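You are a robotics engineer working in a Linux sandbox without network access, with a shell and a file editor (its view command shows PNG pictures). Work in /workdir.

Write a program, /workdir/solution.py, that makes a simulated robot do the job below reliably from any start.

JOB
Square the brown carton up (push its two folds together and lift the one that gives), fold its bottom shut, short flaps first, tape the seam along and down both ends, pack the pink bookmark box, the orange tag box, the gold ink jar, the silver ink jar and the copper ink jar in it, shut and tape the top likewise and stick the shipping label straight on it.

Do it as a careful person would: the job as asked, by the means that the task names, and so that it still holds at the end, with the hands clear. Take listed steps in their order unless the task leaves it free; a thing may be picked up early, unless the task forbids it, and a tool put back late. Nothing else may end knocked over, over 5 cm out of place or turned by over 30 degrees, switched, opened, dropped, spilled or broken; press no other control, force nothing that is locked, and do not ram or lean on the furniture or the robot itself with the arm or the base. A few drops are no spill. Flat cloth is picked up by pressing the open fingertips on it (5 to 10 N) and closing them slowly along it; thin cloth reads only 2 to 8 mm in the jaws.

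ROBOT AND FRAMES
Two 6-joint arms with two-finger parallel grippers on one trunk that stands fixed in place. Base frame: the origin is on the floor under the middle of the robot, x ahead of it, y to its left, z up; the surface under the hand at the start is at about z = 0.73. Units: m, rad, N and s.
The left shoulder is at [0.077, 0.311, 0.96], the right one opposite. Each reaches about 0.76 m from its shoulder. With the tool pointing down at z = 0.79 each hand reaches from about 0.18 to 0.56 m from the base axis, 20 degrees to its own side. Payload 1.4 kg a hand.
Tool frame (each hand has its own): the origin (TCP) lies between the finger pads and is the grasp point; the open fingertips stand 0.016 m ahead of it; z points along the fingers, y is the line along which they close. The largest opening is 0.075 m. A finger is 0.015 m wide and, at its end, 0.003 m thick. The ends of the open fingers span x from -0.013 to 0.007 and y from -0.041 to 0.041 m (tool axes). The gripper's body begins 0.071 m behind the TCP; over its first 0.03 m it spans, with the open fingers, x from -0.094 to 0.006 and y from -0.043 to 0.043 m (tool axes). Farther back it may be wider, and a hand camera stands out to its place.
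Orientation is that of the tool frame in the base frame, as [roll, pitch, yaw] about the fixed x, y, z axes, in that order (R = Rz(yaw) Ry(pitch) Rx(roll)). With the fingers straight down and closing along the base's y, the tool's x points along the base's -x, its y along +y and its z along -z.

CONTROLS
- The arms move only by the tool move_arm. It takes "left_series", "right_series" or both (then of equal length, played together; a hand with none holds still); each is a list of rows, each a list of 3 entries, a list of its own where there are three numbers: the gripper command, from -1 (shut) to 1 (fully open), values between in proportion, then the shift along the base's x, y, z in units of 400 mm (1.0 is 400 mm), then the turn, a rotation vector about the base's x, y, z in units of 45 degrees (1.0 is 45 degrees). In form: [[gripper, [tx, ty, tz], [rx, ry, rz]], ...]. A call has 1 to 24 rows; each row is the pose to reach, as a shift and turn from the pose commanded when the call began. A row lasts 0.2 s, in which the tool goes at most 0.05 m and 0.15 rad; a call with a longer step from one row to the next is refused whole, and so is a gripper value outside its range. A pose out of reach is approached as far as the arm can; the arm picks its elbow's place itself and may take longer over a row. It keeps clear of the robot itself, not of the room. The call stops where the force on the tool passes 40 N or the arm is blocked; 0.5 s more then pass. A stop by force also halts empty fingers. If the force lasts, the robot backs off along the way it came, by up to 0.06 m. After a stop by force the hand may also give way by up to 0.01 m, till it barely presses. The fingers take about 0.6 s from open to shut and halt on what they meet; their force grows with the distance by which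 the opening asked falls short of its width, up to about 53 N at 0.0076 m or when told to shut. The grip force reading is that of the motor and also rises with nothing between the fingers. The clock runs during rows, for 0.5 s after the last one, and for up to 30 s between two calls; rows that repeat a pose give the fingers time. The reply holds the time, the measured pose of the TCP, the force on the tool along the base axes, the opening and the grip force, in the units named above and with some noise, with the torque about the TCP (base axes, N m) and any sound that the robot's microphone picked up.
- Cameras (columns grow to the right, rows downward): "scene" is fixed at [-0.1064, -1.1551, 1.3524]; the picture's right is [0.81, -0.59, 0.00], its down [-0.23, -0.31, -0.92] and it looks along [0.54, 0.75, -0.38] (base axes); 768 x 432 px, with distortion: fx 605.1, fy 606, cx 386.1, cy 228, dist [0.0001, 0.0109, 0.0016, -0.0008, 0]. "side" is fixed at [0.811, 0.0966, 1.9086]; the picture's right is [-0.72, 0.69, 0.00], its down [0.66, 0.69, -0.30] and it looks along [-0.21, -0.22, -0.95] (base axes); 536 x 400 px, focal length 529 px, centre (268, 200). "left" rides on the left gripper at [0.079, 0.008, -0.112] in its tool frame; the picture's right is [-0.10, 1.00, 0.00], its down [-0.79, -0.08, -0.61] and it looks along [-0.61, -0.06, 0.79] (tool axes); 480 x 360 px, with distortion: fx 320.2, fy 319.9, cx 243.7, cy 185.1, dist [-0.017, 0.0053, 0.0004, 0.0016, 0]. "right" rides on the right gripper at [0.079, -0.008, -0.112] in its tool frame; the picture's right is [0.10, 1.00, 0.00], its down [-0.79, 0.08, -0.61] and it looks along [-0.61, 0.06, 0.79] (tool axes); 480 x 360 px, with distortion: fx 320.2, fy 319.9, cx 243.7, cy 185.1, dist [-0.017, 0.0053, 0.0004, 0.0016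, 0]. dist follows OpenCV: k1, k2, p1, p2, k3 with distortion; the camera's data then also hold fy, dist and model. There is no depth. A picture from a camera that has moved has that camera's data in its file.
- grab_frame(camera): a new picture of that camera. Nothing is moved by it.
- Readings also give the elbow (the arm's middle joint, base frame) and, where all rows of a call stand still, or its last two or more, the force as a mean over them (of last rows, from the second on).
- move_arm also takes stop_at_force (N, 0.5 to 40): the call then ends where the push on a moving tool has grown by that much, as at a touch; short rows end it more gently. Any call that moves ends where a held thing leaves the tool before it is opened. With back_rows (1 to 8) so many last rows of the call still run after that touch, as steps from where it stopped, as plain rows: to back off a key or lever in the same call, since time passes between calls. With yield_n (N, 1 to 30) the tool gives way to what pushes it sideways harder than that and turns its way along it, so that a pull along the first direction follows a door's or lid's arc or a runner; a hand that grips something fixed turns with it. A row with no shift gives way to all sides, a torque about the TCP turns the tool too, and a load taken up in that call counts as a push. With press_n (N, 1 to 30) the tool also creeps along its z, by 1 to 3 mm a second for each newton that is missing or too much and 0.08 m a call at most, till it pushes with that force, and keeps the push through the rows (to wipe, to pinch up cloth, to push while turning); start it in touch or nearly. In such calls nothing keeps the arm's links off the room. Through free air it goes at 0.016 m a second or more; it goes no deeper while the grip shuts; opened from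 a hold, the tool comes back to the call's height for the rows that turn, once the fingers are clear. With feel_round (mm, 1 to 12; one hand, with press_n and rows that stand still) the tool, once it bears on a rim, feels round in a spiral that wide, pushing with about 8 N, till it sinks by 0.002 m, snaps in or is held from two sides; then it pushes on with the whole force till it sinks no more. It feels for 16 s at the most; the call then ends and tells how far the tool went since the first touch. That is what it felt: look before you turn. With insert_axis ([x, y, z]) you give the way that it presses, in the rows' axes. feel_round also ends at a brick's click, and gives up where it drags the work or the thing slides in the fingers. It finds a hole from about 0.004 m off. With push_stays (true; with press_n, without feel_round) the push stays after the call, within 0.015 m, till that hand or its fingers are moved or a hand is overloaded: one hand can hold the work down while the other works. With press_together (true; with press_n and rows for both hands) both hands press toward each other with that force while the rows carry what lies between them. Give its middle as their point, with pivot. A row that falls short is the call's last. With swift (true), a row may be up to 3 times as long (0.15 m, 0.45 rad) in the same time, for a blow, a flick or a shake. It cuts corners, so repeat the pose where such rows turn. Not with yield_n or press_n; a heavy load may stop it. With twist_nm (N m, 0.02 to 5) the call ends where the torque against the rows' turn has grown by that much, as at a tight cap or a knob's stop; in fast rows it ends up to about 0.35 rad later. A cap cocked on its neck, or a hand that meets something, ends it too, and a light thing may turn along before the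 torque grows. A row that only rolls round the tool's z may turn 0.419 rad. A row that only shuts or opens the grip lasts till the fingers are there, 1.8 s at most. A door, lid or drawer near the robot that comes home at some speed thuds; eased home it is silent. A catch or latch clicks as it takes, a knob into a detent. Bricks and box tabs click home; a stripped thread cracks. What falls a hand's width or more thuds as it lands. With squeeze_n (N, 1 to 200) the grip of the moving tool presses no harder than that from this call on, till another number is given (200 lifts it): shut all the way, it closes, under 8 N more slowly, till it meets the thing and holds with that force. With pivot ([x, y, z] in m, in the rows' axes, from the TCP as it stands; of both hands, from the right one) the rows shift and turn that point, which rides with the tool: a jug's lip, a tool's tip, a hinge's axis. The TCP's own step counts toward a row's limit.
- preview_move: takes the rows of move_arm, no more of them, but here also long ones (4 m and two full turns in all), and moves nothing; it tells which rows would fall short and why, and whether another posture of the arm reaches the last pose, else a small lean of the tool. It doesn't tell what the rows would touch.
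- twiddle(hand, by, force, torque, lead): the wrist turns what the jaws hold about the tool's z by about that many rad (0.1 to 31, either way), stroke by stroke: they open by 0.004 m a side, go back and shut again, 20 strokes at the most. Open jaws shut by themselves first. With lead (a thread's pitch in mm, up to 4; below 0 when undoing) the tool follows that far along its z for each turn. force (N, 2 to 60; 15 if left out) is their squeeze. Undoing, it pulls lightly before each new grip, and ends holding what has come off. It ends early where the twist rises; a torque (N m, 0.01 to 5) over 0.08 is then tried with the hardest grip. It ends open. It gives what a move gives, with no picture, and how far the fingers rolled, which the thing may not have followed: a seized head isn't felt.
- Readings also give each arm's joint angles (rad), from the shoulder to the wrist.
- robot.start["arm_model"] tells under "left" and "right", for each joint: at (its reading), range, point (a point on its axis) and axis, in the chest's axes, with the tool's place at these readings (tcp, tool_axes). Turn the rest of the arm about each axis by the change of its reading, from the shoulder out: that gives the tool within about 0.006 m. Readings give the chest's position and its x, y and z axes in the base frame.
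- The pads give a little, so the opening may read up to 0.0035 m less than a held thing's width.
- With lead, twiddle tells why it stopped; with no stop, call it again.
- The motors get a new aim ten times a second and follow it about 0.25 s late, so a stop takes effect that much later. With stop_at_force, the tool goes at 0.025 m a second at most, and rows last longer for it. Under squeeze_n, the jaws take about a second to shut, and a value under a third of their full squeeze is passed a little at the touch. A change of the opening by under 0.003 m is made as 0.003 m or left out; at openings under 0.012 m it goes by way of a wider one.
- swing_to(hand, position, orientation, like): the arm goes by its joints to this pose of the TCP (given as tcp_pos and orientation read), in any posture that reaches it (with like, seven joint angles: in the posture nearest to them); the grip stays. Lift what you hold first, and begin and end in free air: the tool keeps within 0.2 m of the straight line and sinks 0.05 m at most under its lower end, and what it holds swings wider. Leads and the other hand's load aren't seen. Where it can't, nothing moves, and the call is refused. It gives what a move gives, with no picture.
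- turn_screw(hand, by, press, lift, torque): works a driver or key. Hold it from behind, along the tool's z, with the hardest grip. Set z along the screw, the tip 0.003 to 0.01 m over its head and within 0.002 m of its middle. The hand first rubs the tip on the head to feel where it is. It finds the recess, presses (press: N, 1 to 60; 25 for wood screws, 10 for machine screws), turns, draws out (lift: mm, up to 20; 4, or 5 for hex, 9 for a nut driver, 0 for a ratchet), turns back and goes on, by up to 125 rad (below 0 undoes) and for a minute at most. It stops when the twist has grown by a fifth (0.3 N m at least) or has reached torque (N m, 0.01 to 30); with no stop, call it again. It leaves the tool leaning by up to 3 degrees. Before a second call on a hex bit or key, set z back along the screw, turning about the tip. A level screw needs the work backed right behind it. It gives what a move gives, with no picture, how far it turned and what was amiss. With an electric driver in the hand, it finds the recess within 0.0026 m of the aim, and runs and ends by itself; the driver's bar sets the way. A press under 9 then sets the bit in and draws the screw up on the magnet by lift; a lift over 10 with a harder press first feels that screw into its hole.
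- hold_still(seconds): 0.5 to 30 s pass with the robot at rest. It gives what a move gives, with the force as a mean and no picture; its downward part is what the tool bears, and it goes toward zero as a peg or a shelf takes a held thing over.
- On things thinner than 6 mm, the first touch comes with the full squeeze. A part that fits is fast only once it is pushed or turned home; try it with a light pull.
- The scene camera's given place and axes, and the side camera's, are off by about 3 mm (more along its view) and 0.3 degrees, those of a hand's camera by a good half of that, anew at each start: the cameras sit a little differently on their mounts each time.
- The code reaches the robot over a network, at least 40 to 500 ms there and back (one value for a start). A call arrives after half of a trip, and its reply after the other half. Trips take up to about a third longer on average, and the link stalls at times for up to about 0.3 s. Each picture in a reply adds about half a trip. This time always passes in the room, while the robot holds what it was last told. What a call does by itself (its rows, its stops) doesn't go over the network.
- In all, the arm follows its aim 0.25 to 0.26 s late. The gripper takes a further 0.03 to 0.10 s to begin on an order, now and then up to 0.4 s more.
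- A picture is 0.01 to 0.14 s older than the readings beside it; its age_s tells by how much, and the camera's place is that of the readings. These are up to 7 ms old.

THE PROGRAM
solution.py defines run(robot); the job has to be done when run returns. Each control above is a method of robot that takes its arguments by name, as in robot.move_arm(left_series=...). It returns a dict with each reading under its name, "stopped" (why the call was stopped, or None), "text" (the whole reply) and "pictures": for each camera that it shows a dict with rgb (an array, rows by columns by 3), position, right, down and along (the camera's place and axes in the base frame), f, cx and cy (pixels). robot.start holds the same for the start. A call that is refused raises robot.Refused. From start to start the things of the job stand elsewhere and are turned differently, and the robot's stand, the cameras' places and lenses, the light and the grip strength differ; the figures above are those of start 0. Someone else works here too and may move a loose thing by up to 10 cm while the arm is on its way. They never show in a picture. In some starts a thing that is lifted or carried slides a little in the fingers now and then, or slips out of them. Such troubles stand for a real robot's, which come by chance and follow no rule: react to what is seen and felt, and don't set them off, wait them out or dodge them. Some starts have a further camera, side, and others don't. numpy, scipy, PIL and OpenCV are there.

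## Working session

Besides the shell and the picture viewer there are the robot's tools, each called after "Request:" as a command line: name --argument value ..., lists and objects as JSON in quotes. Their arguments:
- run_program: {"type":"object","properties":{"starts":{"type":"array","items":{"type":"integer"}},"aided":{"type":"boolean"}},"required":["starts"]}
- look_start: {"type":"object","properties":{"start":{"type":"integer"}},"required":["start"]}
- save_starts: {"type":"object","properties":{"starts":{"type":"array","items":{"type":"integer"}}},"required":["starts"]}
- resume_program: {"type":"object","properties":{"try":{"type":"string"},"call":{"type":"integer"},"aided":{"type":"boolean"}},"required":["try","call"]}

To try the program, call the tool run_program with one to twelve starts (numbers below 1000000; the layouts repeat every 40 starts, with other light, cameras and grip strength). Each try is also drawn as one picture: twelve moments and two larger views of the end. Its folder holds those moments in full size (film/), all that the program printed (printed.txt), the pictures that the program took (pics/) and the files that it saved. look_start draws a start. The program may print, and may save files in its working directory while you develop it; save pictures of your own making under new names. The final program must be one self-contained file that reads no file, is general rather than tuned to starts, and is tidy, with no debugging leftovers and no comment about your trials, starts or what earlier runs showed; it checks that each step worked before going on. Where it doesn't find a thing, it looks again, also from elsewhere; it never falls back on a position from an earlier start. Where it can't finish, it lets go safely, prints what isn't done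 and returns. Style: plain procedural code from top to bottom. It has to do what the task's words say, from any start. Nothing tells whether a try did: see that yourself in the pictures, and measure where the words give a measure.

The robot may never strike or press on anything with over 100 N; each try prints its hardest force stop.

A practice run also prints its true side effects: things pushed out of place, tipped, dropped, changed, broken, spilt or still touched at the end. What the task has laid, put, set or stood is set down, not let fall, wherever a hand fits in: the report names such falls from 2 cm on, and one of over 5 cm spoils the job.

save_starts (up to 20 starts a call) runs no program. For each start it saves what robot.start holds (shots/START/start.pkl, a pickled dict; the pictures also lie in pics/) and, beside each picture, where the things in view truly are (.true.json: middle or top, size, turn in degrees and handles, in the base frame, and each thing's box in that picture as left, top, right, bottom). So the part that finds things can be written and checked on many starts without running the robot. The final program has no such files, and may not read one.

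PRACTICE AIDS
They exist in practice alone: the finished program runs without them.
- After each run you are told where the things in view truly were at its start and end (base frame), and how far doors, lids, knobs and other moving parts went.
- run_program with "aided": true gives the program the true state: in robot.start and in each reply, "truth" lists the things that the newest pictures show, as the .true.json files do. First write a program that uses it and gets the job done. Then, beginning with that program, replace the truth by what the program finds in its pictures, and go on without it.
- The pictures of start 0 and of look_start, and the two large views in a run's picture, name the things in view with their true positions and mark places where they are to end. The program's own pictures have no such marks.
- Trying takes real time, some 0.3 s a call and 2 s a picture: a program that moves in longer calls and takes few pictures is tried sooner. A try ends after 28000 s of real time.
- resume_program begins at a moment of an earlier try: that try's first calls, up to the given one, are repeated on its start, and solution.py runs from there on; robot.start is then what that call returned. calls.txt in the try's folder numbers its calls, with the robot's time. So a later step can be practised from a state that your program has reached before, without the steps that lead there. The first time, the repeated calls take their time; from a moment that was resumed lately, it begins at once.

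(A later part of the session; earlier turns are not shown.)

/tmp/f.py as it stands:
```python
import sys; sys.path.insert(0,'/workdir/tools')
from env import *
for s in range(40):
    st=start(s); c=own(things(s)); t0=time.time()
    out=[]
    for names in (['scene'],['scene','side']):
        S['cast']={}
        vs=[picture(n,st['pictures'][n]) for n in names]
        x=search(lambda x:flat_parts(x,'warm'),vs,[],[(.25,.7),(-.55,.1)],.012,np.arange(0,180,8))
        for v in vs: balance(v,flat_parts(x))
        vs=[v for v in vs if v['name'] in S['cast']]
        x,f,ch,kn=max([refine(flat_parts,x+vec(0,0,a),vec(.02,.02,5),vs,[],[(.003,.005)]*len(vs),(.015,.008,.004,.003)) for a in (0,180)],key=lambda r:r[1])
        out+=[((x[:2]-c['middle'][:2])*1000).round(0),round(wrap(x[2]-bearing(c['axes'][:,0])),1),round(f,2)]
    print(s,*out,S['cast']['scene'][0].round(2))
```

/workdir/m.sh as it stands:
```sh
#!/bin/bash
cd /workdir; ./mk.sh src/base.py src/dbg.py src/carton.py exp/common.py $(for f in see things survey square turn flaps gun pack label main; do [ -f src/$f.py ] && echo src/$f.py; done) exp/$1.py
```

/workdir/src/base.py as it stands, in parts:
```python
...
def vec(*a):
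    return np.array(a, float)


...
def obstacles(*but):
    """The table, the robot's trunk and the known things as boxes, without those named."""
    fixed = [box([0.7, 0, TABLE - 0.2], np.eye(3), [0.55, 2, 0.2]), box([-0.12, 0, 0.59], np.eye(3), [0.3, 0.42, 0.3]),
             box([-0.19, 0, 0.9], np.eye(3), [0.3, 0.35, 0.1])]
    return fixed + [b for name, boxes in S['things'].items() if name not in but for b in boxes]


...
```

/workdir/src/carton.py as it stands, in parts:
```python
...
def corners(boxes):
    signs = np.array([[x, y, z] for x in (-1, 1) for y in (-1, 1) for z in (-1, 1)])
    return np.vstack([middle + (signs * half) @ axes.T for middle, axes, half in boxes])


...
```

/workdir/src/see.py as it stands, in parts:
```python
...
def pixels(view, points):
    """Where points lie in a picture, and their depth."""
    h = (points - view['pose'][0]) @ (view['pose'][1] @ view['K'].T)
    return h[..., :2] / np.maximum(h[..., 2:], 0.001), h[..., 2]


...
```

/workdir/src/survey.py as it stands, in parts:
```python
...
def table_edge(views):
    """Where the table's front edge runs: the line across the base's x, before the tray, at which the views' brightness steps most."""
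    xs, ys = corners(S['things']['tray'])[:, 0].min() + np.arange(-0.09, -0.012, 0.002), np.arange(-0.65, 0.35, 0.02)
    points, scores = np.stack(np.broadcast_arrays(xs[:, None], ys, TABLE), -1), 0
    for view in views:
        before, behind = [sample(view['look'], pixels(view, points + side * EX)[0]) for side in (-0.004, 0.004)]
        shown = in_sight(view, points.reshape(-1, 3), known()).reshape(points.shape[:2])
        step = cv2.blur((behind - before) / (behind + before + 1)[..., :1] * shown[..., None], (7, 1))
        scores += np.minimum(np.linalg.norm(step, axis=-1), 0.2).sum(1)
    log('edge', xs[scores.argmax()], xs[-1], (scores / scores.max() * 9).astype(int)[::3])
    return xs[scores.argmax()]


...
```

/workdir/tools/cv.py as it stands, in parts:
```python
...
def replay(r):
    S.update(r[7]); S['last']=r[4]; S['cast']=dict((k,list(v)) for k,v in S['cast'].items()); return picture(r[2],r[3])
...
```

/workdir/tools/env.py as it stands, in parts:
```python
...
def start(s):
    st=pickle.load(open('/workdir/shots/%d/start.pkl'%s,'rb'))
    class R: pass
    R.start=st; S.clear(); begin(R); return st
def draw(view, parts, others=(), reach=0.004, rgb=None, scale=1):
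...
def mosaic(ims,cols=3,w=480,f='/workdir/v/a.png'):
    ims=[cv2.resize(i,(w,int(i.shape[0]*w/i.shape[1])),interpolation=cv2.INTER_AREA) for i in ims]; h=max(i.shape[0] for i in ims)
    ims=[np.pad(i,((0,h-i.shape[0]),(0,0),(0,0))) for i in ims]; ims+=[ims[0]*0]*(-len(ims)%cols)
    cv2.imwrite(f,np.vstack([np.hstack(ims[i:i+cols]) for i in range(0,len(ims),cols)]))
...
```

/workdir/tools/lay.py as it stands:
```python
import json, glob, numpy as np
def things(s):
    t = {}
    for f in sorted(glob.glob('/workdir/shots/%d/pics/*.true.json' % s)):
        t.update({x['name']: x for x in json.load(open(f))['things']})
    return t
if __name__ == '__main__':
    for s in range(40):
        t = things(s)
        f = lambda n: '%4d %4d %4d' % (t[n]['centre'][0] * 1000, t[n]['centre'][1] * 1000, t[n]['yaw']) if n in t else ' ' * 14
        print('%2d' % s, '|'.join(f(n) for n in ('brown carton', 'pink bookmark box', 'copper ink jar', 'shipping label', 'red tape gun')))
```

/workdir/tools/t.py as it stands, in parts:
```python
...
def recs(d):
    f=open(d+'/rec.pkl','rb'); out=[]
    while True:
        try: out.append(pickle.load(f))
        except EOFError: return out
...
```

```bash
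cd /workdir && cat src/flaps.py src/pack.py src/label.py
```

```text
# ---------------------------------------------------------------- folding the flaps

def bent(c, flaps, angle):
    angles = c['flaps'].copy()
    angles[list(flaps)] = angle
    return dict(c, flaps=angles)


def squared(c, k):
    """The carton once it is square, the wall of flap k having kept its middle."""
    s = dict(c, opened=90.0)
    return moved(s, by=hinge(c, k)[0] - hinge(s, k)[0])


def tuck_way(hand, c, k, steps, sweep):
    """The easiest way to take flap k between the fingers and fold it through steps of flap angle, hand angle and opening.
    Gives the poses, the first two of which lead to the flap, and the point of the outer finger that bears on it."""
    s, other = squared(c, k), S['want'][OTHER[hand]]
    at, reach, normal = flap_frame(s, k, 0)
    axis, along = cross(normal, reach), hinge(s, k)[1]
    spots = [0.054 * reach + along * side for side in np.linspace(-1, 1, 9) * (0.052 if k % 2 else 0.08)]
    p0, R0 = [np.concatenate(part) for part in zip(*[pinches(spot, normal, 0)['poses'] for spot in spots])]
    keep = R0[..., 2] @ reach < -0.3
    p0, R0 = p0[keep], R0[keep]
    corner = np.where(R0[..., 0] @ reach < 0, 0.007, -0.004)[:, None] * EX + 0.016 * EZ
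    ahead = (R0 @ corner[..., None])[..., 0]
    now = rot(EZ, bearing(hinge(c, k)[1]) - bearing(along)) @ rot(axis, c['flaps'][k])
    way = [(at + (p0 - ahead + back * (0.04 * reach - 0.015 * R0[..., 2])) @ now.T, now @ R0) for back in (1, 0)]
    costs = [pose_costs(hand, p, R, obstacles('carton') + plates(c), other, 0.04) for p, R in way]
    for flap, angle, opening in steps:
        p = at + (p0 + CARD / 2 * normal) @ rot(axis, flap).T - (ahead + opening / 2 * normal) @ rot(axis, angle).T
        way.append((p, rot(axis, angle) @ R0))
        rest = [b for i, b in enumerate(plates(s)) if i != 4 + k]
        costs.append(pose_costs(hand, *way[-1], obstacles('carton'), other, opening, soft=rest))
    costs.append(pose_costs(hand, *way[-1], obstacles('carton') + sweep, None, opening))
    i = (np.max(costs, 0) + 0.1 * np.sum(costs, 0)).argmin()
    log('tuck', k, 'cost %.1f' % np.array(costs)[:, i].max(), np.array(costs)[:, i].round(0))
    return [(p[i], R[i]) for p, R in way], corner[i], np.sign(R0[i][:, 1] @ normal) * EY


def tuck(hand, k, last, sweep=()):
    """Bends a flap in between the fingers, then opens them and pushes it on to its last angle with the outer one."""
    c, most = S['carton'], 68 if k in (0, 2) else 57
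    held = [(a, a, CARD) for a in np.linspace(c['flaps'][k], most, 5)]
    pushed = [(a, a - back, opening) for a, back, opening in zip(np.linspace(most, 84 if k % 2 else 77, 5)[1:], (8, 22, 38, 55), (0.012, 0.019, 0.027, 0.035))]
    pushed += [((85 + last) / 2, 20, 0.035), (last, 15, 0.035)] if k % 2 else [(last, 12, 0.035)]
    (near, start, *way), corner, outer = tuck_way(hand, c, k, held + pushed, list(sweep))
    open_to(hand, 0.04)
    travel(hand, near)
    settle(hand, tries=1)
    go(hand, start, step=0.01)
    must(grip(hand, 0, rows=4, squeeze_n=40) > 0.001, 'the fingers missed the flap')
    must(go(hand, way[0] + (-(3 if k % 2 else 5.5) * EZ,), *way[1:5], turn=0.08), 'the flap does not fold')
    note_carton(bent(c, [k], max(c['flaps'][k], 30)))
    for (angle, _, opening), pose in zip(pushed, way[5:]):
        open_to(hand, opening)
        S['point'][hand] = corner + opening / 2 * outer
        # A short flap that is still steep is only pressed down, as the empty carton would slide away from a push.
        steep = k % 2 and angle < 85
        go(hand, shifted(pose, -0.004 * steep * EZ) + (-(4 if k % 2 else 6) / np.sin(np.radians(angle)) * EZ,), step=0.01, turn=0.08, rest=0)
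        settle(hand, tol=0.004, tries=0 if steep else 2)
    must(lag(hand) < 0.018, 'the flap does not fold')
    note_carton(bent(squared(c, k), [k], last))
    return way[-2]


def leave_flap(hand, k, above):
    S['trim'][hand] *= 0
    out = hinge(S['carton'], k)[2]
    go(hand, shifted(above, 0.004 * EZ) + (0 * EZ,), shifted(above, 0.03 * EZ + 0.005 * out), step=0.008)
    S['point'][hand] = TIP
    withdraw(hand, (hinge(S['carton'], k)[0][2] + 0.1 - tip(hand)[2]) * EZ + 0.01 * out)
    note_carton(bent(S['carton'], [k], 0.55 * S['carton']['flaps'][k] - 5))


def crease(k):
    """Pushes a short flap into the carton and pinches it against its wall, so that it stays down."""
    c = S['carton']
    at, along, out, end = hinge(c, k)
    p, R = [np.concatenate(part) for part in zip(*[pinches(at + along * side, out, 0)['poses'] for side in np.arange(-0.045, 0.046, 0.015)])]
    p, R = p[R[..., 2] @ end < -0.7] - 0.016 * R[R[..., 2] @ end < -0.7][..., 2], R[R[..., 2] @ end < -0.7]
    steps = [(0.07, 0.008, 0.075), (0.025, 0.008, 0.075), (0, 0.016, 0.075), (-0.032, 0.02, 0.075), (-0.032, 0.012, 0.045), (-0.032, 0.004, 0.02), (-0.032, 0.003, 0.006)]
    boxes = obstacles('carton') + [b for i, b in enumerate(plates(c)) if i not in (4 + k, k % 4)]
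    costs = [pose_costs('right', p + height * end - inward * out, R, boxes, None, opening) for height, inward, opening in steps]
    i = (np.max(costs, 0) + 0.1 * np.sum(costs, 0)).argmin()
    log('crease', k, 'cost %.1f' % np.array(costs)[:, i].max(), np.array(costs)[:, i].round(0))
    way = [(p[i] + height * end - inward * out, R[i]) for height, inward, _ in steps]
    open_to('right', 0.075)
    travel('right', way[0])
    settle('right', tries=1)
    S['point']['right'] = vec(0.001, -0.038 * np.sign(R[i][:, 1] @ out), 0.016)
    go('right', way[1], way[2] + (-3 * EZ,), way[3] + (-4 * EZ,), step=0.01)
    for j in (4, 5, 6):
        open_to('right', steps[j][2])
        go('right', way[j] + (-2 * EZ,), step=0.005, rest=2)
    for j in (5, 4, 3):
        open_to('right', steps[j][2])
        go('right', way[j], step=0.005)
    go('right', way[2] + (0 * EZ,), way[1], step=0.006)
    go('right', way[0])
    S['point']['right'] = TIP
    note_carton(bent(c, [k], 88))


def seam(c, end):
    """The middle of the shut end's outer face and the direction along it, away from the left arm."""
    u = c['axes'][:, 0]
    return (hinge(c, 4 * end)[0] + hinge(c, 4 * end + 2)[0]) / 2 + CARD / 2 * EZ, u * np.sign(u @ (c['middle'] - shoulder('left')))


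def press_pose(end, height, back=0.075):
    """The left hand over the near end of the seam, a finger on either side of it."""
    middle, along = seam(S['carton'], end)
    return tip_at(middle - back * along + height * EZ, frame(along - EZ, -EZ), FACE)


def press_flaps(end):
    """The left hand's open fingers, one on each long flap, press both shut and stay there."""
    across, bias = cross(EZ, seam(S['carton'], end)[1]), np.zeros(3)
    open_to('left', 0.075)
    travel('left', shifted(press_pose(end, 0.075), -0.006 * across))
    settle('left', tries=2)
    S['point']['left'] = FACE
    for height, aside, opening, force in ((0.048, -0.006, 0.075, 0), (0.03, 0.005, 0.075, 1.5), (0.018, 0.01, 0.068, 3.5), (0.008, 0.008, 0.058, 5.5),
                                          (0, 0.004, 0.05, 8), (0, 0.004, 0.05, 13)):
        open_to('left', opening)
        p, R = shifted(press_pose(end, height), aside * across)
        press('left', (p + bias, R), force)
        miss = p + R @ FACE - tip('left')
        bias = np.clip(bias + 0.6 * miss, -0.015, 0.015) * vec(1, 1, 0)
        log('   press', height, (-1000 * miss @ shaft(S['carton'])[0]).round(0))
    must(np.linalg.norm(miss) < 0.028 and miss[2] > -0.008, 'the long flaps do not go down')
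    note_carton(bent(S['carton'], range(4 * end, 4 * end + 4), 90))


def bear(hand, spots, force, others, sweep=()):
    """Presses down on the easiest of some spots of the carton, clear of the other arm at these joint angles."""
    p, R = [np.concatenate(part) for part in zip(*[touching(spot, tool_axes(), -EZ) for spot in spots])]
    boxes = obstacles('carton') + list(sweep)
    cost = np.max([pose_costs(hand, p, R, boxes, q, 0, plates(S['carton'])) for q in others], 0) + 3 * (1 + R[:, 2, 2]) ** 2
    cost += pose_costs(hand, p + 0.04 * EZ, R, boxes) + (give(hand, p, R, force * EZ) / 0.05) ** 2
    hold = p[cost.argmin()], R[cost.argmin()]
    log('bear', hand, 'cost %.1f' % cost.min())
    S['point'][hand], S['grip'][hand] = TIP, -1
    travel(hand, shifted(hold, 0.035 * EZ))
    settle(hand, tries=1)
    go(hand, shifted(hold, 0.004 * EZ), step=0.01, rest=0)
    press(hand, hold, force)


def lift_off(hand, by=0.03 * EZ):
    go(hand, shifted(goal(hand), by) + (0 * EZ,), step=0.01)
    S['point'][hand] = TIP


def sweep_of(k):
    return [plates(bent(S['carton'], [k], a))[4 + k] for a in (0, 20, 35, 50, 65, 80)]


def fold_flaps(end):
    """The near short flap is creased so that it stays down; the right hand holds the far one, then the first long one, while the left folds on."""
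    c = S['carton']
    along = seam(c, end)[1]
    across = cross(EZ, along)
    near, far = sorted((4 * end + 1, 4 * end + 3), key=lambda k: hinge(c, k)[0] @ along)
    second, first = sorted((4 * end, 4 * end + 2), key=lambda k: hinge(c, k)[0] @ across)
    if c['flaps'][[first, second]].max() < 25:
        if c['flaps'][near] < 45:
            leave_flap('right', near, tuck('right', near, 120))
            see_carton()
        crease(near)
        stand(end, 1.4)
        mark('creased')
        above = tuck('right', far, 98, sweep_of(first))
        see_carton()
    if c['flaps'][[first, second]].min() < 38:
        above_first = tuck('left', first, 86)
        if S['push']['right'].any():
            leave_flap('right', far, above)
        note_carton(bent(S['carton'], [near, far], 90))
        see_carton()
        middle = seam(S['carton'], end)[0]
        bear('right', [middle + s * along + 0.028 * across for s in (0.03, 0.055, 0.08)], 9, [S['want']['left'], joints('left', *press_pose(end, 0.075))], sweep_of(second))
        leave_flap('left', first, above_first)
        note_carton(bent(S['carton'], [first], 90))
        see_carton()
        mark('first')
        leave_flap('left', second, tuck('left', second, 86))
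        see_carton()
    press_flaps(end)
    if S['push']['right'].any():
        lift_off('right')
    see_carton()


# ---------------------------------------------------------------- packing

SIZES = {'pink': vec(0.16, 0.056, 0.024), 'orange': vec(0.11, 0.055, 0.032),
         'gold': vec(0.039, 0.039, 0.04), 'silver': vec(0.039, 0.039, 0.04), 'copper': vec(0.039, 0.039, 0.04)}
JARS = ('gold', 'silver', 'copper')
# Where each thing goes: along the seam, across it and above the floor. The near end stays free for its flap to be creased.
BERTHS = {'pink': vec(0.02, 0.039, 0), 'orange': vec(0.05, -0.026, 0),
          'gold': vec(0.078, 0.033, 0.024), 'silver': vec(0.034, 0.033, 0.024), 'copper': vec(0.066, -0.026, 0.032)}
FLOOR = TABLE + 2 * CARD


def item_holds(name, leans, rolls=(0,), offsets=(0,)):
    """Tool poses on a thing, in its own frame; the hand leans toward its camera, which is on the thing's -x side."""
    depth = SIZES[name][2] / 2 - (0.016 if name == 'pink' else 0.019)
    holds = [tip_at(vec(offset, 0, depth + 0.02 * abs(np.sin(np.radians(roll)))), rot(EX, roll) @ rot(EY, -lean) @ frame(-EZ, -EX))
             for lean in leans for roll in rolls for offset in offsets]
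    return np.array([h[0] for h in holds]), np.array([h[1] for h in holds])


def spins(name):
    """The turns about the upright that leave a thing as it is."""
    return np.array([rot(EZ, a) for a in range(0, 360, 15 if name in JARS else 180)])


def lift_costs(hand, name, place, axes, holds):
    """For each hold and each spin, the tool's pose on a thing that stands at a place, and what speaks against it."""
    A = axes @ spins(name)
    p, R = place + np.einsum('sij,hj->hsi', A, holds[0]), A[None] @ holds[1][:, None]
    flat, opening = (p.reshape(-1, 3), R.reshape(-1, 3, 3)), min(SIZES[name][1] + 0.022, 0.075)
    cost = sum(pose_costs(hand, flat[0] + rise * EZ, flat[1], obstacles(name)[1:], None, opening) for rise in (0.003, 0.06))
    cost = cost + 300 * np.maximum(TABLE + 0.035 - (flat[0] + flat[1] @ vec(0.079, 0, -0.115))[:, 2], 0)
    return p, R, cost.reshape(p.shape[:2])


def shaft(c):
    """The open carton's walls and flaps as thick blocks, with the axes along and across its seam."""
    along = seam(c, 1)[1]
    A, high = np.stack([along, cross(EZ, along), EZ], 1), (TALL + FLAP) / 2
    middle = c['middle'] * vec(1, 1, 0) + (TABLE + high) * EZ
    return A, [box(middle + side * (half + 0.1) * A[:, i], A, np.r_[np.roll([0.1, 0.3], i), high]) for i, half in enumerate((LONG / 2, WIDE / 2)) for side in (-1, 1)]


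def berth_ways(name, holds):
    """For each hold, the easiest way out of the carton from the thing's berth: its cost and the tool's poses."""
    c = S['carton']
    A, walls = shaft(c)
    size, best = SIZES[name], [(np.inf, None)] * len(holds[0])
    foot = c['middle'] * vec(1, 1, 0) + FLOOR * EZ + A @ BERTHS[name]
    shape, packed = hand_shape('right', size[1] + 0.004)[16:], [S['things'][n][0] for n in SIZES if n != name and n in S['things']]
    rises = np.linspace(0, FLOOR + TALL + FLAP + 0.008 - foot[2], 12)
    for roll, yaw in [(roll * np.sign(BERTHS[name][1]), yaw) for roll in (5, 10, 15, 20, 25) for yaw in ((-8, 0, 8) if name in JARS else (0,))]:
        B = A @ rot(EX, roll) @ rot(EZ, yaw)
        middle = foot + (np.abs(B[2]) @ size / 2) * EZ - np.sin(np.radians(roll)) * size[2] / 2 * A[:, 1]
        for slant, lean in ((0, 0), (0.3, 0), (0, 12)):
            turn = np.array([rot(cross(foot - shoulder('right'), EZ), np.interp(rise, [0.075, 0.18], [0, lean])) @ B for rise in rises])
            R = turn[:, None] @ holds[1]
            p = middle + holds[0] @ turn.swapaxes(1, 2) + rises[:, None, None] * (EZ * (1 - slant) + slant * R[0, :, :, 2] / R[0, :, 2:, 2])
            q = joints('right', p, R)
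            middles, radii, _ = arm_balls('right', q, shape)
            clear = (np.minimum(gaps(middles, walls + obstacles('carton', *SIZES)), gaps(middles, packed + walls[:1]) + 0.012) - radii).min((0, 2))
            cost = (np.maximum(0.016 - clear, 0) / 0.004) ** 2 + (np.maximum(0.2 - slack(q).min(0), 0) / 0.1) ** 2 + (roll / 25) ** 2 + lean / 50
            cost[slack(q).min(0) < 0.04] = np.inf
            best = [min(old, (cost[i], list(zip(p[:, i], R[:, i]))), key=lambda b: b[0]) for i, old in enumerate(best)]
    return best


def packing_holds(name):
    return item_holds(name, range(-6, 49, 3)) if name in JARS else item_holds(name, range(0, 41, 4), offsets=(-0.015, 0, 0.015))


def surface(place, axes, size):
    """The height of what a thing would stand on there, or None if it is not all on the table or all in the tray."""
    feet = place + np.array([[x, y, 0] for x in (-0.5, 0, 0.5) for y in (-0.5, 0.5)]) * size @ axes.T
    middle, tray, half = S['things']['tray'][0]
    inside = (half[:2] - np.abs((feet - middle) @ tray)[:, :2]).min(1)
    if inside.min() > 0.016:
        return TABLE + 0.004
    if inside.max() < -0.01 and feet[:, 0].min() > S['edge'] + 0.008:
        return TABLE


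def relay_plan(hand, name, goodness):
    """Where a hand had best put a thing for the right one to pack it: cost, the tool's poses at both places, and the thing's new place and turn."""
    place, axes, half = S['things'][name][0]
    if name in JARS:
        holds = item_holds(name, range(0, 55, 9))
    else:
        holds = item_holds(name, range(-30, 51, 10), (-14, -7, 0, 7, 14) if name == 'orange' else (-6, 0, 6), (0,) if name == 'orange' else (-0.025, 0, 0.025))
    p, R, take = lift_costs(hand, name, place, axes, holds)
    take += (4 * (holds[1][:, 2, 1] / 0.24) ** 2 + 30 * np.abs((holds[0] + holds[1] @ TIP)[:, 0]))[:, None]
    if take.min() > 40:
        return np.inf, hand, None, None, None
    others, spots = [b for n, boxes in S['things'].items() if n not in (name, 'tray') for b in boxes], []
    for x in np.arange(0.27, 0.56, 0.02):
        for y in np.arange(-0.12, 0.16, 0.02):
            for yaw in (0,) if name in JARS else range(-30, 91, 15):
                A = rot(EZ, yaw)
                z = surface(vec(x, y, 0), A, 2 * half)
                if z and gaps(vec(x, y, z + half[2]) + np.linspace(-1, 1, 5)[:, None] * (half[0] - half[1]) * A[:, 0], others).min() > half[1] + 0.018:
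                    reach = [np.linalg.norm((vec(x, y, 0) - shoulder(h))[:2]) for h in HANDS]
                    spots.append((max((reach[0] - 0.03) * (hand == 'left'), reach[1], 0.4) + 0.0003 * abs(yaw - 20), vec(x, y, z + half[2]), A))
    best, spots = (np.inf, hand, None, None, None), sorted(spots, key=lambda s: s[0])
    for _, spot, A in spots[:60:5 if name in JARS else 2]:
        p2, R2, put = lift_costs(hand, name, spot, A, holds)
        i = (take.min(1) + put.min(1)).argmin()
        cost = take[i].min() + put[i].min() + (lift_costs('right', name, spot, A, packing_holds(name))[2].min(1) + goodness).min()
        if cost < best[0]:
            best = cost, hand, (p[i, take[i].argmin()], R[i, take[i].argmin()]), (p2[i, put[i].argmin()], R2[i, put[i].argmin()]), vec(*spot[:2], bearing(A[:, 0]))
    return best


def pick(hand, name, at):
    """Takes a thing up with the tool at this pose."""
    open_to(hand, min(SIZES[name][1] + 0.022, 0.075))
    travel(hand, shifted(at, 0.05 * EZ))
    settle(hand, tries=2)
    off = recheck(name, hand)
    must(off, 'the %s was moved' % TITLES[name])
    at, (place, axes, half) = within(off, at), S['things'][name][0]
    go(hand, shifted(at, 0.022 * EZ), step=0.015, rest=0)
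    go(hand, at, step=0.006)
    settle(hand, tries=1)
    must(abs(grip(hand, 0, rows=5, squeeze_n=25) - SIZES[name][1] + 0.001) < 0.005, 'the fingers missed the %s' % TITLES[name])
    del S['things'][name]
    line = place + np.linspace(-1, 1, 5)[:, None] * (half[0] - half[1]) * axes[:, 0]
    S['held'][hand] = np.c_[(line - at[0]) @ at[1], np.full(5, half[2])]
    S['load'][hand], S['taken'][hand] = vec(0, 0, 0.016, 0.8), (name, at)
    must(go(hand, shifted(at, 0.06 * EZ), step=0.015), 'the %s slipped from the fingers' % TITLES[name])


def release(hand, name, at, opening):
    S['load'][hand] = np.zeros(4)
    go(hand, shifted(at, -0.002 * EZ), step=0.004)
    must(width(hand) > SIZES[name][1] - 0.01, 'the %s slipped from the fingers' % TITLES[name])
    grip(hand, SIZES[name][1] + opening)
    let_off(hand)


def pack(name):
    """Puts a thing into the carton with the right hand; where that cannot take it well, it is brought nearer first."""
    if name not in S['things']:
        seek(name, [picture(camera) for camera in S['fixed']])
    view_carton()
    holds = packing_holds(name)
    ways = berth_ways(name, holds)
    goodness = np.array([w[0] for w in ways])
    p, R, cost = lift_costs('right', name, *S['things'][name][0][:2], holds)
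    if (cost.min(1) + goodness).min() > goodness.min() + 1.5:
        total, hand, take, put, spot = min((relay_plan(hand, name, goodness) for hand in HANDS), key=lambda relay: relay[0])
        log('relay', hand[0] + name, 'cost %.1f' % (total - goodness.min()), spot)
        if total < (cost.min(1) + goodness).min() + 2:
            park('right')
            pick(hand, name, take)
            travel(hand, shifted(put, 0.05 * EZ))
            go(hand, shifted(put, 0.012 * EZ), step=0.015)
            settle(hand, tries=1)
            release(hand, name, put, 0.02)
            go(hand, shifted(put, 0.05 * EZ), step=0.02)
            note(name, spot)
            park('left')
            p, R, cost = lift_costs('right', name, *S['things'][name][0][:2], holds)
    i, j = np.unravel_index((cost + goodness[:, None]).argmin(), cost.shape)
    way = ways[i][1]
    log('pack', name, 'cost %.1f %.1f' % (cost[i, j], goodness[i]))
    if cost[i, j] + goodness[i] > 60:
        del S['things'][name]
        raise Trouble('the %s is out of reach' % TITLES[name])
    pick('right', name, (p[i, j], R[i, j]))
    travel('right', way[-1])
    settle('right', tries=2)
    go('right', *way[-2:5:-1], step=0.015)
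    settle('right', tries=1)
    go('right', *way[5:0:-1], step=0.012)
    release('right', name, way[0], 0.009)
    go('right', *way[1:], step=0.012)
    S['packed'].append(name)
    A = shaft(S['carton'])[0]
    note(name, vec(*(S['carton']['middle'] + A @ BERTHS[name])[:2], bearing(A[:, 0])), FLOOR - TABLE + BERTHS[name][2])
    t = truth().get(NAMES[name])
    log('packed', name, t and ((1000 * (t['centre'] - S['carton']['middle']) @ A).round(0), t['centre'][2], t['tilt'], wrap(t['yaw'] - bearing(A[:, 0]), 180)))


# ---------------------------------------------------------------- the label

LABEL, BITE = vec(0.1, 0.076, 0), 0.015


def label_hold(place, axes, hold, tilt, by=(0, 0, 0)):
    """The tool's pose on the near end of a label that lies at a place."""
    return tip_at(place + axes @ (vec(BITE - LABEL[0] / 2, 0, 0) + by), axes @ rot(EY, tilt) @ hold)


def label_berth():
    middle, along = seam(S['carton'], 1)
    across = cross(EZ, along)
    return middle + 0.028 * across, np.stack([along, across, EZ], 1)


def take_label():
    """The left hand draws the label off its feeder, with a hold in which it can also lay it on the carton."""
    park('right')
    view_carton()
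    seek('label', [look_down(S['at']['label'], hand='left')])
    fed, berth = placed(S['at']['label'], TABLE + 0.075), label_berth()
    holds = [rot(EZ, yaw) @ frame(EX, side * EY) for yaw in range(-40, 41, 10) for side in (-1, 1)]
    ways = [(abs(hold[1, 2]), [label_hold(*fed, hold, 12, (back, 0, 0)) + (hold,) for back in (-0.05, -0.004)]
             + [label_hold(*berth, hold, tilt, (0, 0, up)) + (hold,) for tilt, up in ((12, 0.06), (25, 0.008))]) for hold in holds]
    way, cost = easiest('left', ways, obstacles('label') + S['things']['label'][:1], 0.01)
    hold = S['bite'] = way[0][2]
    log('label', 'cost %.1f' % cost, hold[:, 2], hold[:, 0])
    open_to('left', 0.03)
    travel('left', way[0][:2])
    settle('left')
    go('left', label_hold(*fed, hold, 12), step=0.01)
    settle('left', tries=2)
    grip('left', 0, rows=4, squeeze_n=200)
    go('left', *[label_hold(*fed, hold, 12, by) for by in ((-0.02, 0, 0.004), (-0.06, 0, 0.015))], step=0.006)
    go('left', label_hold(*fed, hold, 12, (-0.11, 0, 0.05)), step=0.012)
    must(width('left') > 0.00005, 'the fingers missed the label')


def lay_label():
    """The left hand lays the label on the carton, and lets go of it once the right one holds it down."""
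    berth, hold = label_berth(), S['bite']
    must(width('left') > 0.00005, 'the label is not in the fingers')
    S['held']['left'] = np.array([[x, 0, z, 0.02] for x in (-0.02, 0.02) for z in (0.04, 0.085)])
    travel('left', label_hold(*berth, hold, 12, (0, 0, 0.08)))
    settle('left')
    mark('over')
    for tilt, by in ((12, (0.004, 0, 0.045)), (12, (0.003, 0, 0.025)), (18, (0.001, 0, 0.012)), (25, (0, 0, 0.004))):
        go('left', label_hold(*berth, hold, tilt, by), step=0.006)
    let_off('left')
    settle('left', tries=1)
    bear('right', [berth[0] + 0.02 * berth[1][:, 0]], 6, [S['want']['left']])
    open_to('left', 0.012)
    go('left', label_hold(*berth, hold, 25, (0, 0, 0.009)), rest=3)
    go('left', label_hold(*berth, hold, 25, (-0.05, 0, 0.01)), step=0.005)
    go('left', label_hold(*berth, hold, 25, (-0.07, 0, 0.04)))
    park('left')
    lift_off('right')


def find_label():
    """The place and axes of the label on the carton."""
    place, axes = label_berth()
    aim_camera('right', place - 0.02 * axes[:, 1], -EZ, 0.3)
    views = [picture('right')]

    def make(x):
        return [part(placed(x, place[2]), np.zeros(3), LABEL / 2 + 0.0002, 'white')]

    guesses = search(make, views, [], place, (0.06, 0.06), 0.008, bearing(axes[:, 0]) + np.arange(-40, 41, 8), 2) + [vec(*place[:2], bearing(axes[:, 0]))]
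    x, found = max([refine(make, x, vec(0.02, 0.02, 10), views, [], slops(views), (0.01, 0.006, 0.004, 0.003))[:2] for x in guesses], key=lambda fit: fit[1])
    log('  label', x, place, bearing(axes[:, 0]), 'found %.2f' % found, error('label', x))
    must(found > 0.35, 'the label is not on the carton')
    return placed(x, place[2])


def rub_label():
    """Strokes the label from its middle outward with the right fingertips."""
    place, axes = find_label()
    ends = [place + axes @ (LABEL * vec(a, b, 0) / 2 * 0.8) for a, b in ((-1, 0), (-1, 1), (1, 1), (1, 0), (1, -1), (-1, -1))]
    cost = np.max([pose_costs('right', *touching(at + rise * EZ, tool_axes(), -EZ), obstacles('carton'), None, 0, plates(S['carton']))
                   for at in ends for rise in (0, 0.02)], 0) + 3 * (1 + tool_axes()[:, 2, 2]) ** 2
    R = tool_axes()[cost.argmin()]
    log('rub', 'cost %.1f' % cost.min())
    travel('right', touching(place + 0.03 * EZ, R, -EZ))
    for at in ends:
        start = (2 * place + at) / 3 - 0.3 * (at - place) @ axes[:, 0] * axes[:, 0]
        go('right', touching(start + 0.015 * EZ, R, -EZ), touching(start + 0.003 * EZ, R, -EZ), touching(start, R, -EZ) + (-5 * EZ,),
           touching(at, R, -EZ), touching(at + 0.015 * EZ, R, -EZ) + (0 * EZ,), step=0.01, rest=0)
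    lift_off('right')
    see_carton(free='right')
    askew = wrap(bearing(find_label()[1][:, 0]) - bearing(S['carton']['axes'][:, 0]), 180)
    if abs(askew) > 10:
        print('Not done: the label is stuck on %.0f degrees askew.' % abs(askew))
```

```bash
cd /workdir && ls runs | tail -20; ls runs/102* | head -40; cat tools/cv.py
```

```text
098_start209
098_start211
098_start212
098_start213
098_start214
099_start213
100_start201
101_start201
102_start141
102_start202
102_start204
102_start205
102_start206
102_start207
102_start211
102_start223
102_start226
102_start230
102_start231
102_start234
runs/102_start141:
calls.txt
film
film.png
log.txt
pics
printed.txt
rec.pkl
solution.py

runs/102_start202:
calls.txt
film
film.png
log.txt
pics
printed.txt
rec.pkl
solution.py

runs/102_start204:
calls.txt
film
film.png
log.txt
pics
printed.txt
rec.pkl
solution.py

runs/102_start205:
calls.txt
film
film.png
log.txt
pics
printed.txt
rec.pkl
solution.py

import sys; sys.path.insert(0,'/workdir/tools')
from env import *
import env
def replay(r):
    S.update(r[7]); S['last']=r[4]; S['cast']=dict((k,list(v)) for k,v in S['cast'].items()); return picture(r[2],r[3])
K=np.r_[[57.3]*6,[1000]*3,57.3,57.3]
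if __name__=='__main__':
  out={}
  for s in (37,0,25,33,29,12):
    start(s); c=own(things(s)); x=vec(*c['middle'][:2],bearing(c['axes'][:,0]))
    rs=[r for r in recs('/workdir/runs/070_start%d'%s) if r[0]=='snap']
    for h in HANDS:
        vs=[];fs=[]
        for r in rs:
            if r[2]==h:
                v=replay(r); f,v['pose'],kn=sight_carton(v,x,11); fs.append(f)
                if f>.6: v['known']=kn; vs.append({k:v[k] for k in ('q','mount','pose','known','name')}); vs[-1]['aim']=S['aim'][h]
        out[s,h]=vs; print(s,h,np.round(fs,2))
  pickle.dump(out,open('/workdir/v/cv.pkl','wb'))
```

```bash
cd /workdir && ./m.sh full && cat tools/env.py | head -60; grep -n "flat\|see #" runs/102_start204/log.txt | head -30
```

```text
exec(open('/workdir/tools/t.py').read())
for f in ('carton', 'see', 'things', 'survey', 'square', 'turn', 'flaps', 'gun', 'pack', 'label'):
    try: exec(open('/workdir/src/%s.py' % f).read())
    except FileNotFoundError: pass
exec(open('/workdir/exp/common.py').read())
log = print
S['fault']={h:np.zeros(11) for h in HANDS}; S['grip']={h:-1 for h in HANDS}; S['held']={h:np.zeros((0,4)) for h in HANDS}; S['things']={}
def scene(dx, dy):
    S['things'] = {}; things37()
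    for k in S['things']: S['things'][k] = [(m + vec(dx, dy if k != 'board' else dy, 0), a, h) for m, a, h in S['things'][k]]
def truth():
    t = S['last'].get('truth') or []
    t = t['things'] if isinstance(t, dict) else t
    return {x['name']: x for x in t}
from lay import things
import time
def start(s):
    st=pickle.load(open('/workdir/shots/%d/start.pkl'%s,'rb'))
    class R: pass
    R.start=st; S.clear(); begin(R); return st
def draw(view, parts, others=(), reach=0.004, rgb=None, scale=1):
    L=view['look']; g=L[...,0]+(L[...,2]/2-L[...,1]/3)/3; im=np.dstack([g-L[...,2]/2,g,g+L[...,1]/3])-10
    im=(255*(np.clip(im,0,255)/255)**.8).astype(np.uint8); im[view['free']==0]//=2
    im=cv2.resize(im,None,fx=scale,fy=scale,interpolation=cv2.INTER_CUBIC)
    if len(parts):
        line=contour(view,parts,others,0.007)
        if len(line['points'])>3:
            miss,sure,pixel=edges(view,line,reach)
            for uv,s,m,p,b in zip(pixels(view,line['points'])[0],sure,miss,pixel,line['backed']):
                cv2.circle(im,tuple(((uv+.5)*scale*16-8).astype(int).tolist()),20,((0,255,0) if not b else (255,255,0)) if s>.25 and abs(m)<2*p+.001 else ((0,0,255) if not b else (255,0,255)),-1,16,4)
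    return im
def mosaic(ims,cols=3,w=480,f='/workdir/v/a.png'):
    ims=[cv2.resize(i,(w,int(i.shape[0]*w/i.shape[1])),interpolation=cv2.INTER_AREA) for i in ims]; h=max(i.shape[0] for i in ims)
    ims=[np.pad(i,((0,h-i.shape[0]),(0,0),(0,0))) for i in ims]; ims+=[ims[0]*0]*(-len(ims)%cols)
    cv2.imwrite(f,np.vstack([np.hstack(ims[i:i+cols]) for i in range(0,len(ims),cols)]))
def quiet(*a): pass
def own(t):
    global log
    S.pop('own',None); keep=S.get('last'); S['last']={'truth':list(t.values())}; l=log; log=quiet; c=truth_carton(t); log=l; S['last']=keep; return c
6:flat [ 0.4121 -0.2274 90.0687] 0.9729064039408867 ERR 2 3 0
70:  flat [ 0.4115 -0.2272 90.0744] 0.97 ERR 1 3 0
101:  flat [ 0.4086 -0.2283 89.9082] 0.96 ERR -1 2 -0
110:  flat [ 0.4117 -0.2275 89.976 ] 0.93 ERR 2 2 -0
135:  flat [ 0.3702 -0.231  78.9531] 0.62 ERR -14 0 -4
136:  flat [ 0.3958 -0.2016 89.889 ] 0.68 ERR 12 30 7
137:  see #68 0 ['sc'] found 0.68 [ 407. -229.  739.] yaw 90 open 1 [ 4.  3.  0.  1. -3.  3.  0.  0.] ERR [40.  3.  3.] rot [-0.  0. 11.] open -1 flaps [ 0.  0.  0. -0.  0.  0.  0. -0.]
144:  flat [ 0.3972 -0.2289 89.9423] 0.48 ERR 19 4 10
145:  flat [ 0.383  -0.1803 89.6145] 0.5 ERR 5 52 10
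146:  see #72 0 ['sc', 'le'] found 0.64 [ 405. -226.  743.] yaw 90 open 1 [ 3.  3. -0.  0. -6.  7.  0.  0.] ERR [38.  6.  6.] rot [-0.  0. 11.] open -1 flaps [ 0.  0.  0. -0.  0.  0.  0. -0.]
188:  flat [ 0.4032 -0.22   90.0586] 0.28 ERR 35 -2 5
189:  flat [ 0.363  -0.2079 82.0488] 0.79 ERR -5 10 -3
198:  flat [ 0.3637 -0.2083 82.2331] 0.67 ERR -5 7 -2
199:  flat [ 0.3672 -0.1802 89.4435] 0.31 ERR -1 35 5
200:  see #103 0 ['sc', 'le'] found 0.62 [ 365. -208.  735.] yaw 82 open 1 [-0.  0. -0.  0.  2.  0. -0.  0.] ERR [ 1.  1. -1.] rot [-0. -0.  0.] open -1 flaps [ 0.  0.  0.  0. -0.  0.  0.  0.]
234:  see #123 0 ['sc'] found 0.37 [ 357. -252.  776.] yaw 115 open 34 [-0. -0.  0. -0.  0.  0. -3.  0.] ERR [-8. -2. 39.] rot [ 0.  0. 31.] open 32 flaps [ 0.  0.  0.  0. -0.  0.  0.  0.]
235:  see #124 1 ['sc', 'si'] found 0.38 [ 365. -238.  772.] yaw 84 open 31 [ 1.  1.  0. -0.  1.  1. -1.  0.] ERR [-0. 12. 35.] rot [ 0. -0. -0.] open 29 flaps [ 0.  0.  0.  0. -0.  0.  0.  0.]
```

```bash
cd /workdir/tools && cat > tb.py <<'E'
from cv import *
# tb.py RUN:n ... draws the trunk boxes on fixed views
ims=[]
for a in sys.argv[1:]:
    run,n=a.split(':')
    for r in recs('/workdir/runs/'+run):
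        if r[0]=='snap' and r[1]>=int(n) and r[2]=='scene':
            v=replay(r); im=draw(v,[],scale=2); print(v['pose'][0].round(2))
            for b in obstacles()[1:3]:
                c=corners([b])
                for i in range(8):
                    for j in range(i):
                        if bin(i^j).count('1')==1:
                            pts=c[i]+(c[j]-c[i])*np.linspace(0,1,60)[:,None]; uv,d=pixels(v,pts)
                            for u,dd in zip(uv,d):
                                if dd>.05 and np.abs(u).max()<3000: cv2.circle(im,tuple((u*2).astype(int).tolist()),2,(0,0,255),-1)
            for x,y,z,rr in v['arms'][-14:].tolist()+v['arms'][len(v['arms'])//2-14:len(v['arms'])//2].tolist():
                uv,d=pixels(v,vec(x,y,z)[None]); cv2.circle(im,tuple((uv[0]*2).astype(int).tolist()),int(2*rr*v['K'][0,0]/d[0]),(0,255,0),1)
            ims.append(im); break
mosaic(ims,1 if len(ims)<2 else 2,1100 if len(ims)<2 else 800)
E
python3 tb.py 102_start204:68
```

```text
[-0.02  0.87  1.05]
```

View /workdir/v/a.png

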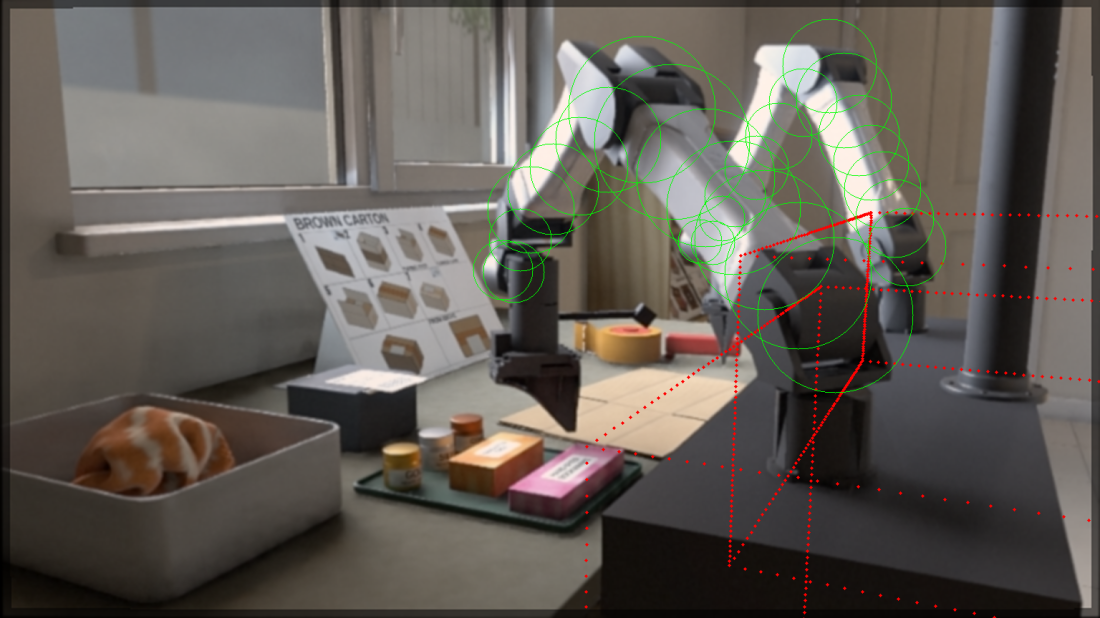

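```bash
cd /workdir/tools && cat > tb2.py <<'E'
from cv import *
for r in recs('/workdir/runs/102_start204'):
    if r[0]=='snap' and r[1]==68:
        v=replay(r); p,R=v['pose']; print(p)
        for name,uv in (('front left',(603,514)),('front edge',(745,385)),('front edge2',(680,445)),('back left',(1080,603)),('back edge',(1045,410)),('base',(822,487)),('base r',(905,332))):
            d=R@np.linalg.solve(v['K'],np.r_[np.array(uv)*768/1100,1])
            print(name,[(p+d*(z-p[2])/d[2]).round(3) for z in (.88,.893,.905)])
E
python3 tb2.py; cd ..; python3 - <<'E'
import pickle,glob
for f in sorted(glob.glob('shots/*/start.pkl'),key=lambda f:int(f.split('/')[1]))[:40]:
    s=pickle.load(open(f,'rb')); print(f.split('/')[1],[round(x,2) for x in s['pictures']['scene']['position']], end='; ')
E
```

```text
[-0.018  0.872  1.047]
front left [array([0.141, 0.488, 0.88 ]), array([0.129, 0.517, 0.893]), array([0.118, 0.545, 0.905])]
front edge [array([0.144, 0.183, 0.88 ]), array([0.131, 0.237, 0.893]), array([0.119, 0.286, 0.905])]
front edge2 [array([0.142, 0.361, 0.88 ]), array([0.129, 0.401, 0.893]), array([0.118, 0.437, 0.905])]
back left [array([-0.066,  0.49 ,  0.88 ]), array([-0.062,  0.52 ,  0.893]), array([-0.058,  0.547,  0.905])]
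back edge [array([-0.071,  0.165,  0.88 ]), array([-0.067,  0.22 ,  0.893]), array([-0.064,  0.27 ,  0.905])]
base [array([0.048, 0.4  , 0.88 ]), array([0.043, 0.436, 0.893]), array([0.038, 0.47 , 0.905])]
base r [array([ 0.046, -0.136,  0.88 ]), array([ 0.041, -0.058,  0.893]), array([0.036, 0.014, 0.905])]
0 [np.float64(-0.11), np.float64(-1.16), np.float64(1.35)]; 1 [np.float64(0.14), np.float64(-0.89), np.float64(1.26)]; 2 [np.float64(0.09), np.float64(-0.78), np.float64(1.27)]; 3 [np.float64(0.3), np.float64(0.73), np.float64(1.16)]; 4 [np.float64(0.09), np.float64(-0.87), np.float64(1.27)]; 5 [np.float64(-0.2), np.float64(-1.06), np.float64(1.28)]; 6 [np.float64(0.05), np.float64(-0.9), np.float64(1.05)]; 7 [np.float64(-0.23), np.float64(-1.15), np.float64(1.14)]; 8 [np.float64(0.25), np.float64(-1.24), np.float64(1.31)]; 9 [np.float64(0.02), np.float64(-0.78), np.float64(1.14)]; 10 [np.float64(-0.05), np.float64(-1.21), np.float64(1.22)]; 11 [np.float64(0.31), np.float64(-1.06), np.float64(1.08)]; 12 [np.float64(0.18), np.float64(-1.19), np.float64(1.29)]; 13 [np.float64(0.18), np.float64(-1.09), np.float64(1.07)]; 14 [np.float64(0.15), np.float64(-0.77), np.float64(1.12)]; 15 [np.float64(0.27), np.float64(0.69), np.float64(1.23)]; 16 [np.float64(-0.2), np.float64(-1.0), np.float64(1.35)]; 17 [np.float64(0.11), np.float64(-0.95), np.float64(1.24)]; 18 [np.float64(0.27), np.float64(-1.04), np.float64(1.09)]; 19 [np.float64(-0.12), np.float64(-0.7), np.float64(1.18)]; 20 [np.float64(0.25), np.float64(-0.88), np.float64(1.16)]; 21 [np.float64(-0.12), np.float64(-0.67), np.float64(1.04)]; 22 [np.float64(-0.04), np.float64(-0.77), np.float64(1.28)]; 23 [np.float64(0.12), np.float64(-0.95), np.float64(1.13)]; 24 [np.float64(-0.04), np.float64(-0.66), np.float64(1.3)]; 25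 [np.float64(0.3), np.float64(-0.9), np.float64(1.22)]; 26 [np.float64(0.49), np.float64(-0.93), np.float64(1.1)]; 27 [np.float64(-0.12), np.float64(-0.8), np.float64(1.14)]; 28 [np.float64(-0.07), np.float64(-0.97), np.float64(1.16)]; 29 [np.float64(0.17), np.float64(-1.05), np.float64(1.12)]; 30 [np.float64(0.25), np.float64(-1.23), np.float64(1.32)]; 31 [np.float64(0.08), np.float64(-1.21), np.float64(1.34)]; 32 [np.float64(0.13), np.float64(0.67), np.float64(1.05)]; 33 [np.float64(0.2), np.float64(0.83), np.float64(1.06)]; 34 [np.float64(0.22), np.float64(-1.01), np.float64(1.21)]; 35 [np.float64(-0.09), np.float64(-0.78), np.float64(1.24)]; 36 [np.float64(0.35), np.float64(-0.94), np.float64(1.26)]; 37 [np.float64(-0.02), np.float64(-0.84), np.float64(1.13)]; 38 [np.float64(-0.05), np.float64(-0.79), np.float64(1.08)]; 39 [np.float64(-0.11), np.float64(-0.77), np.float64(1.11)]; 
```

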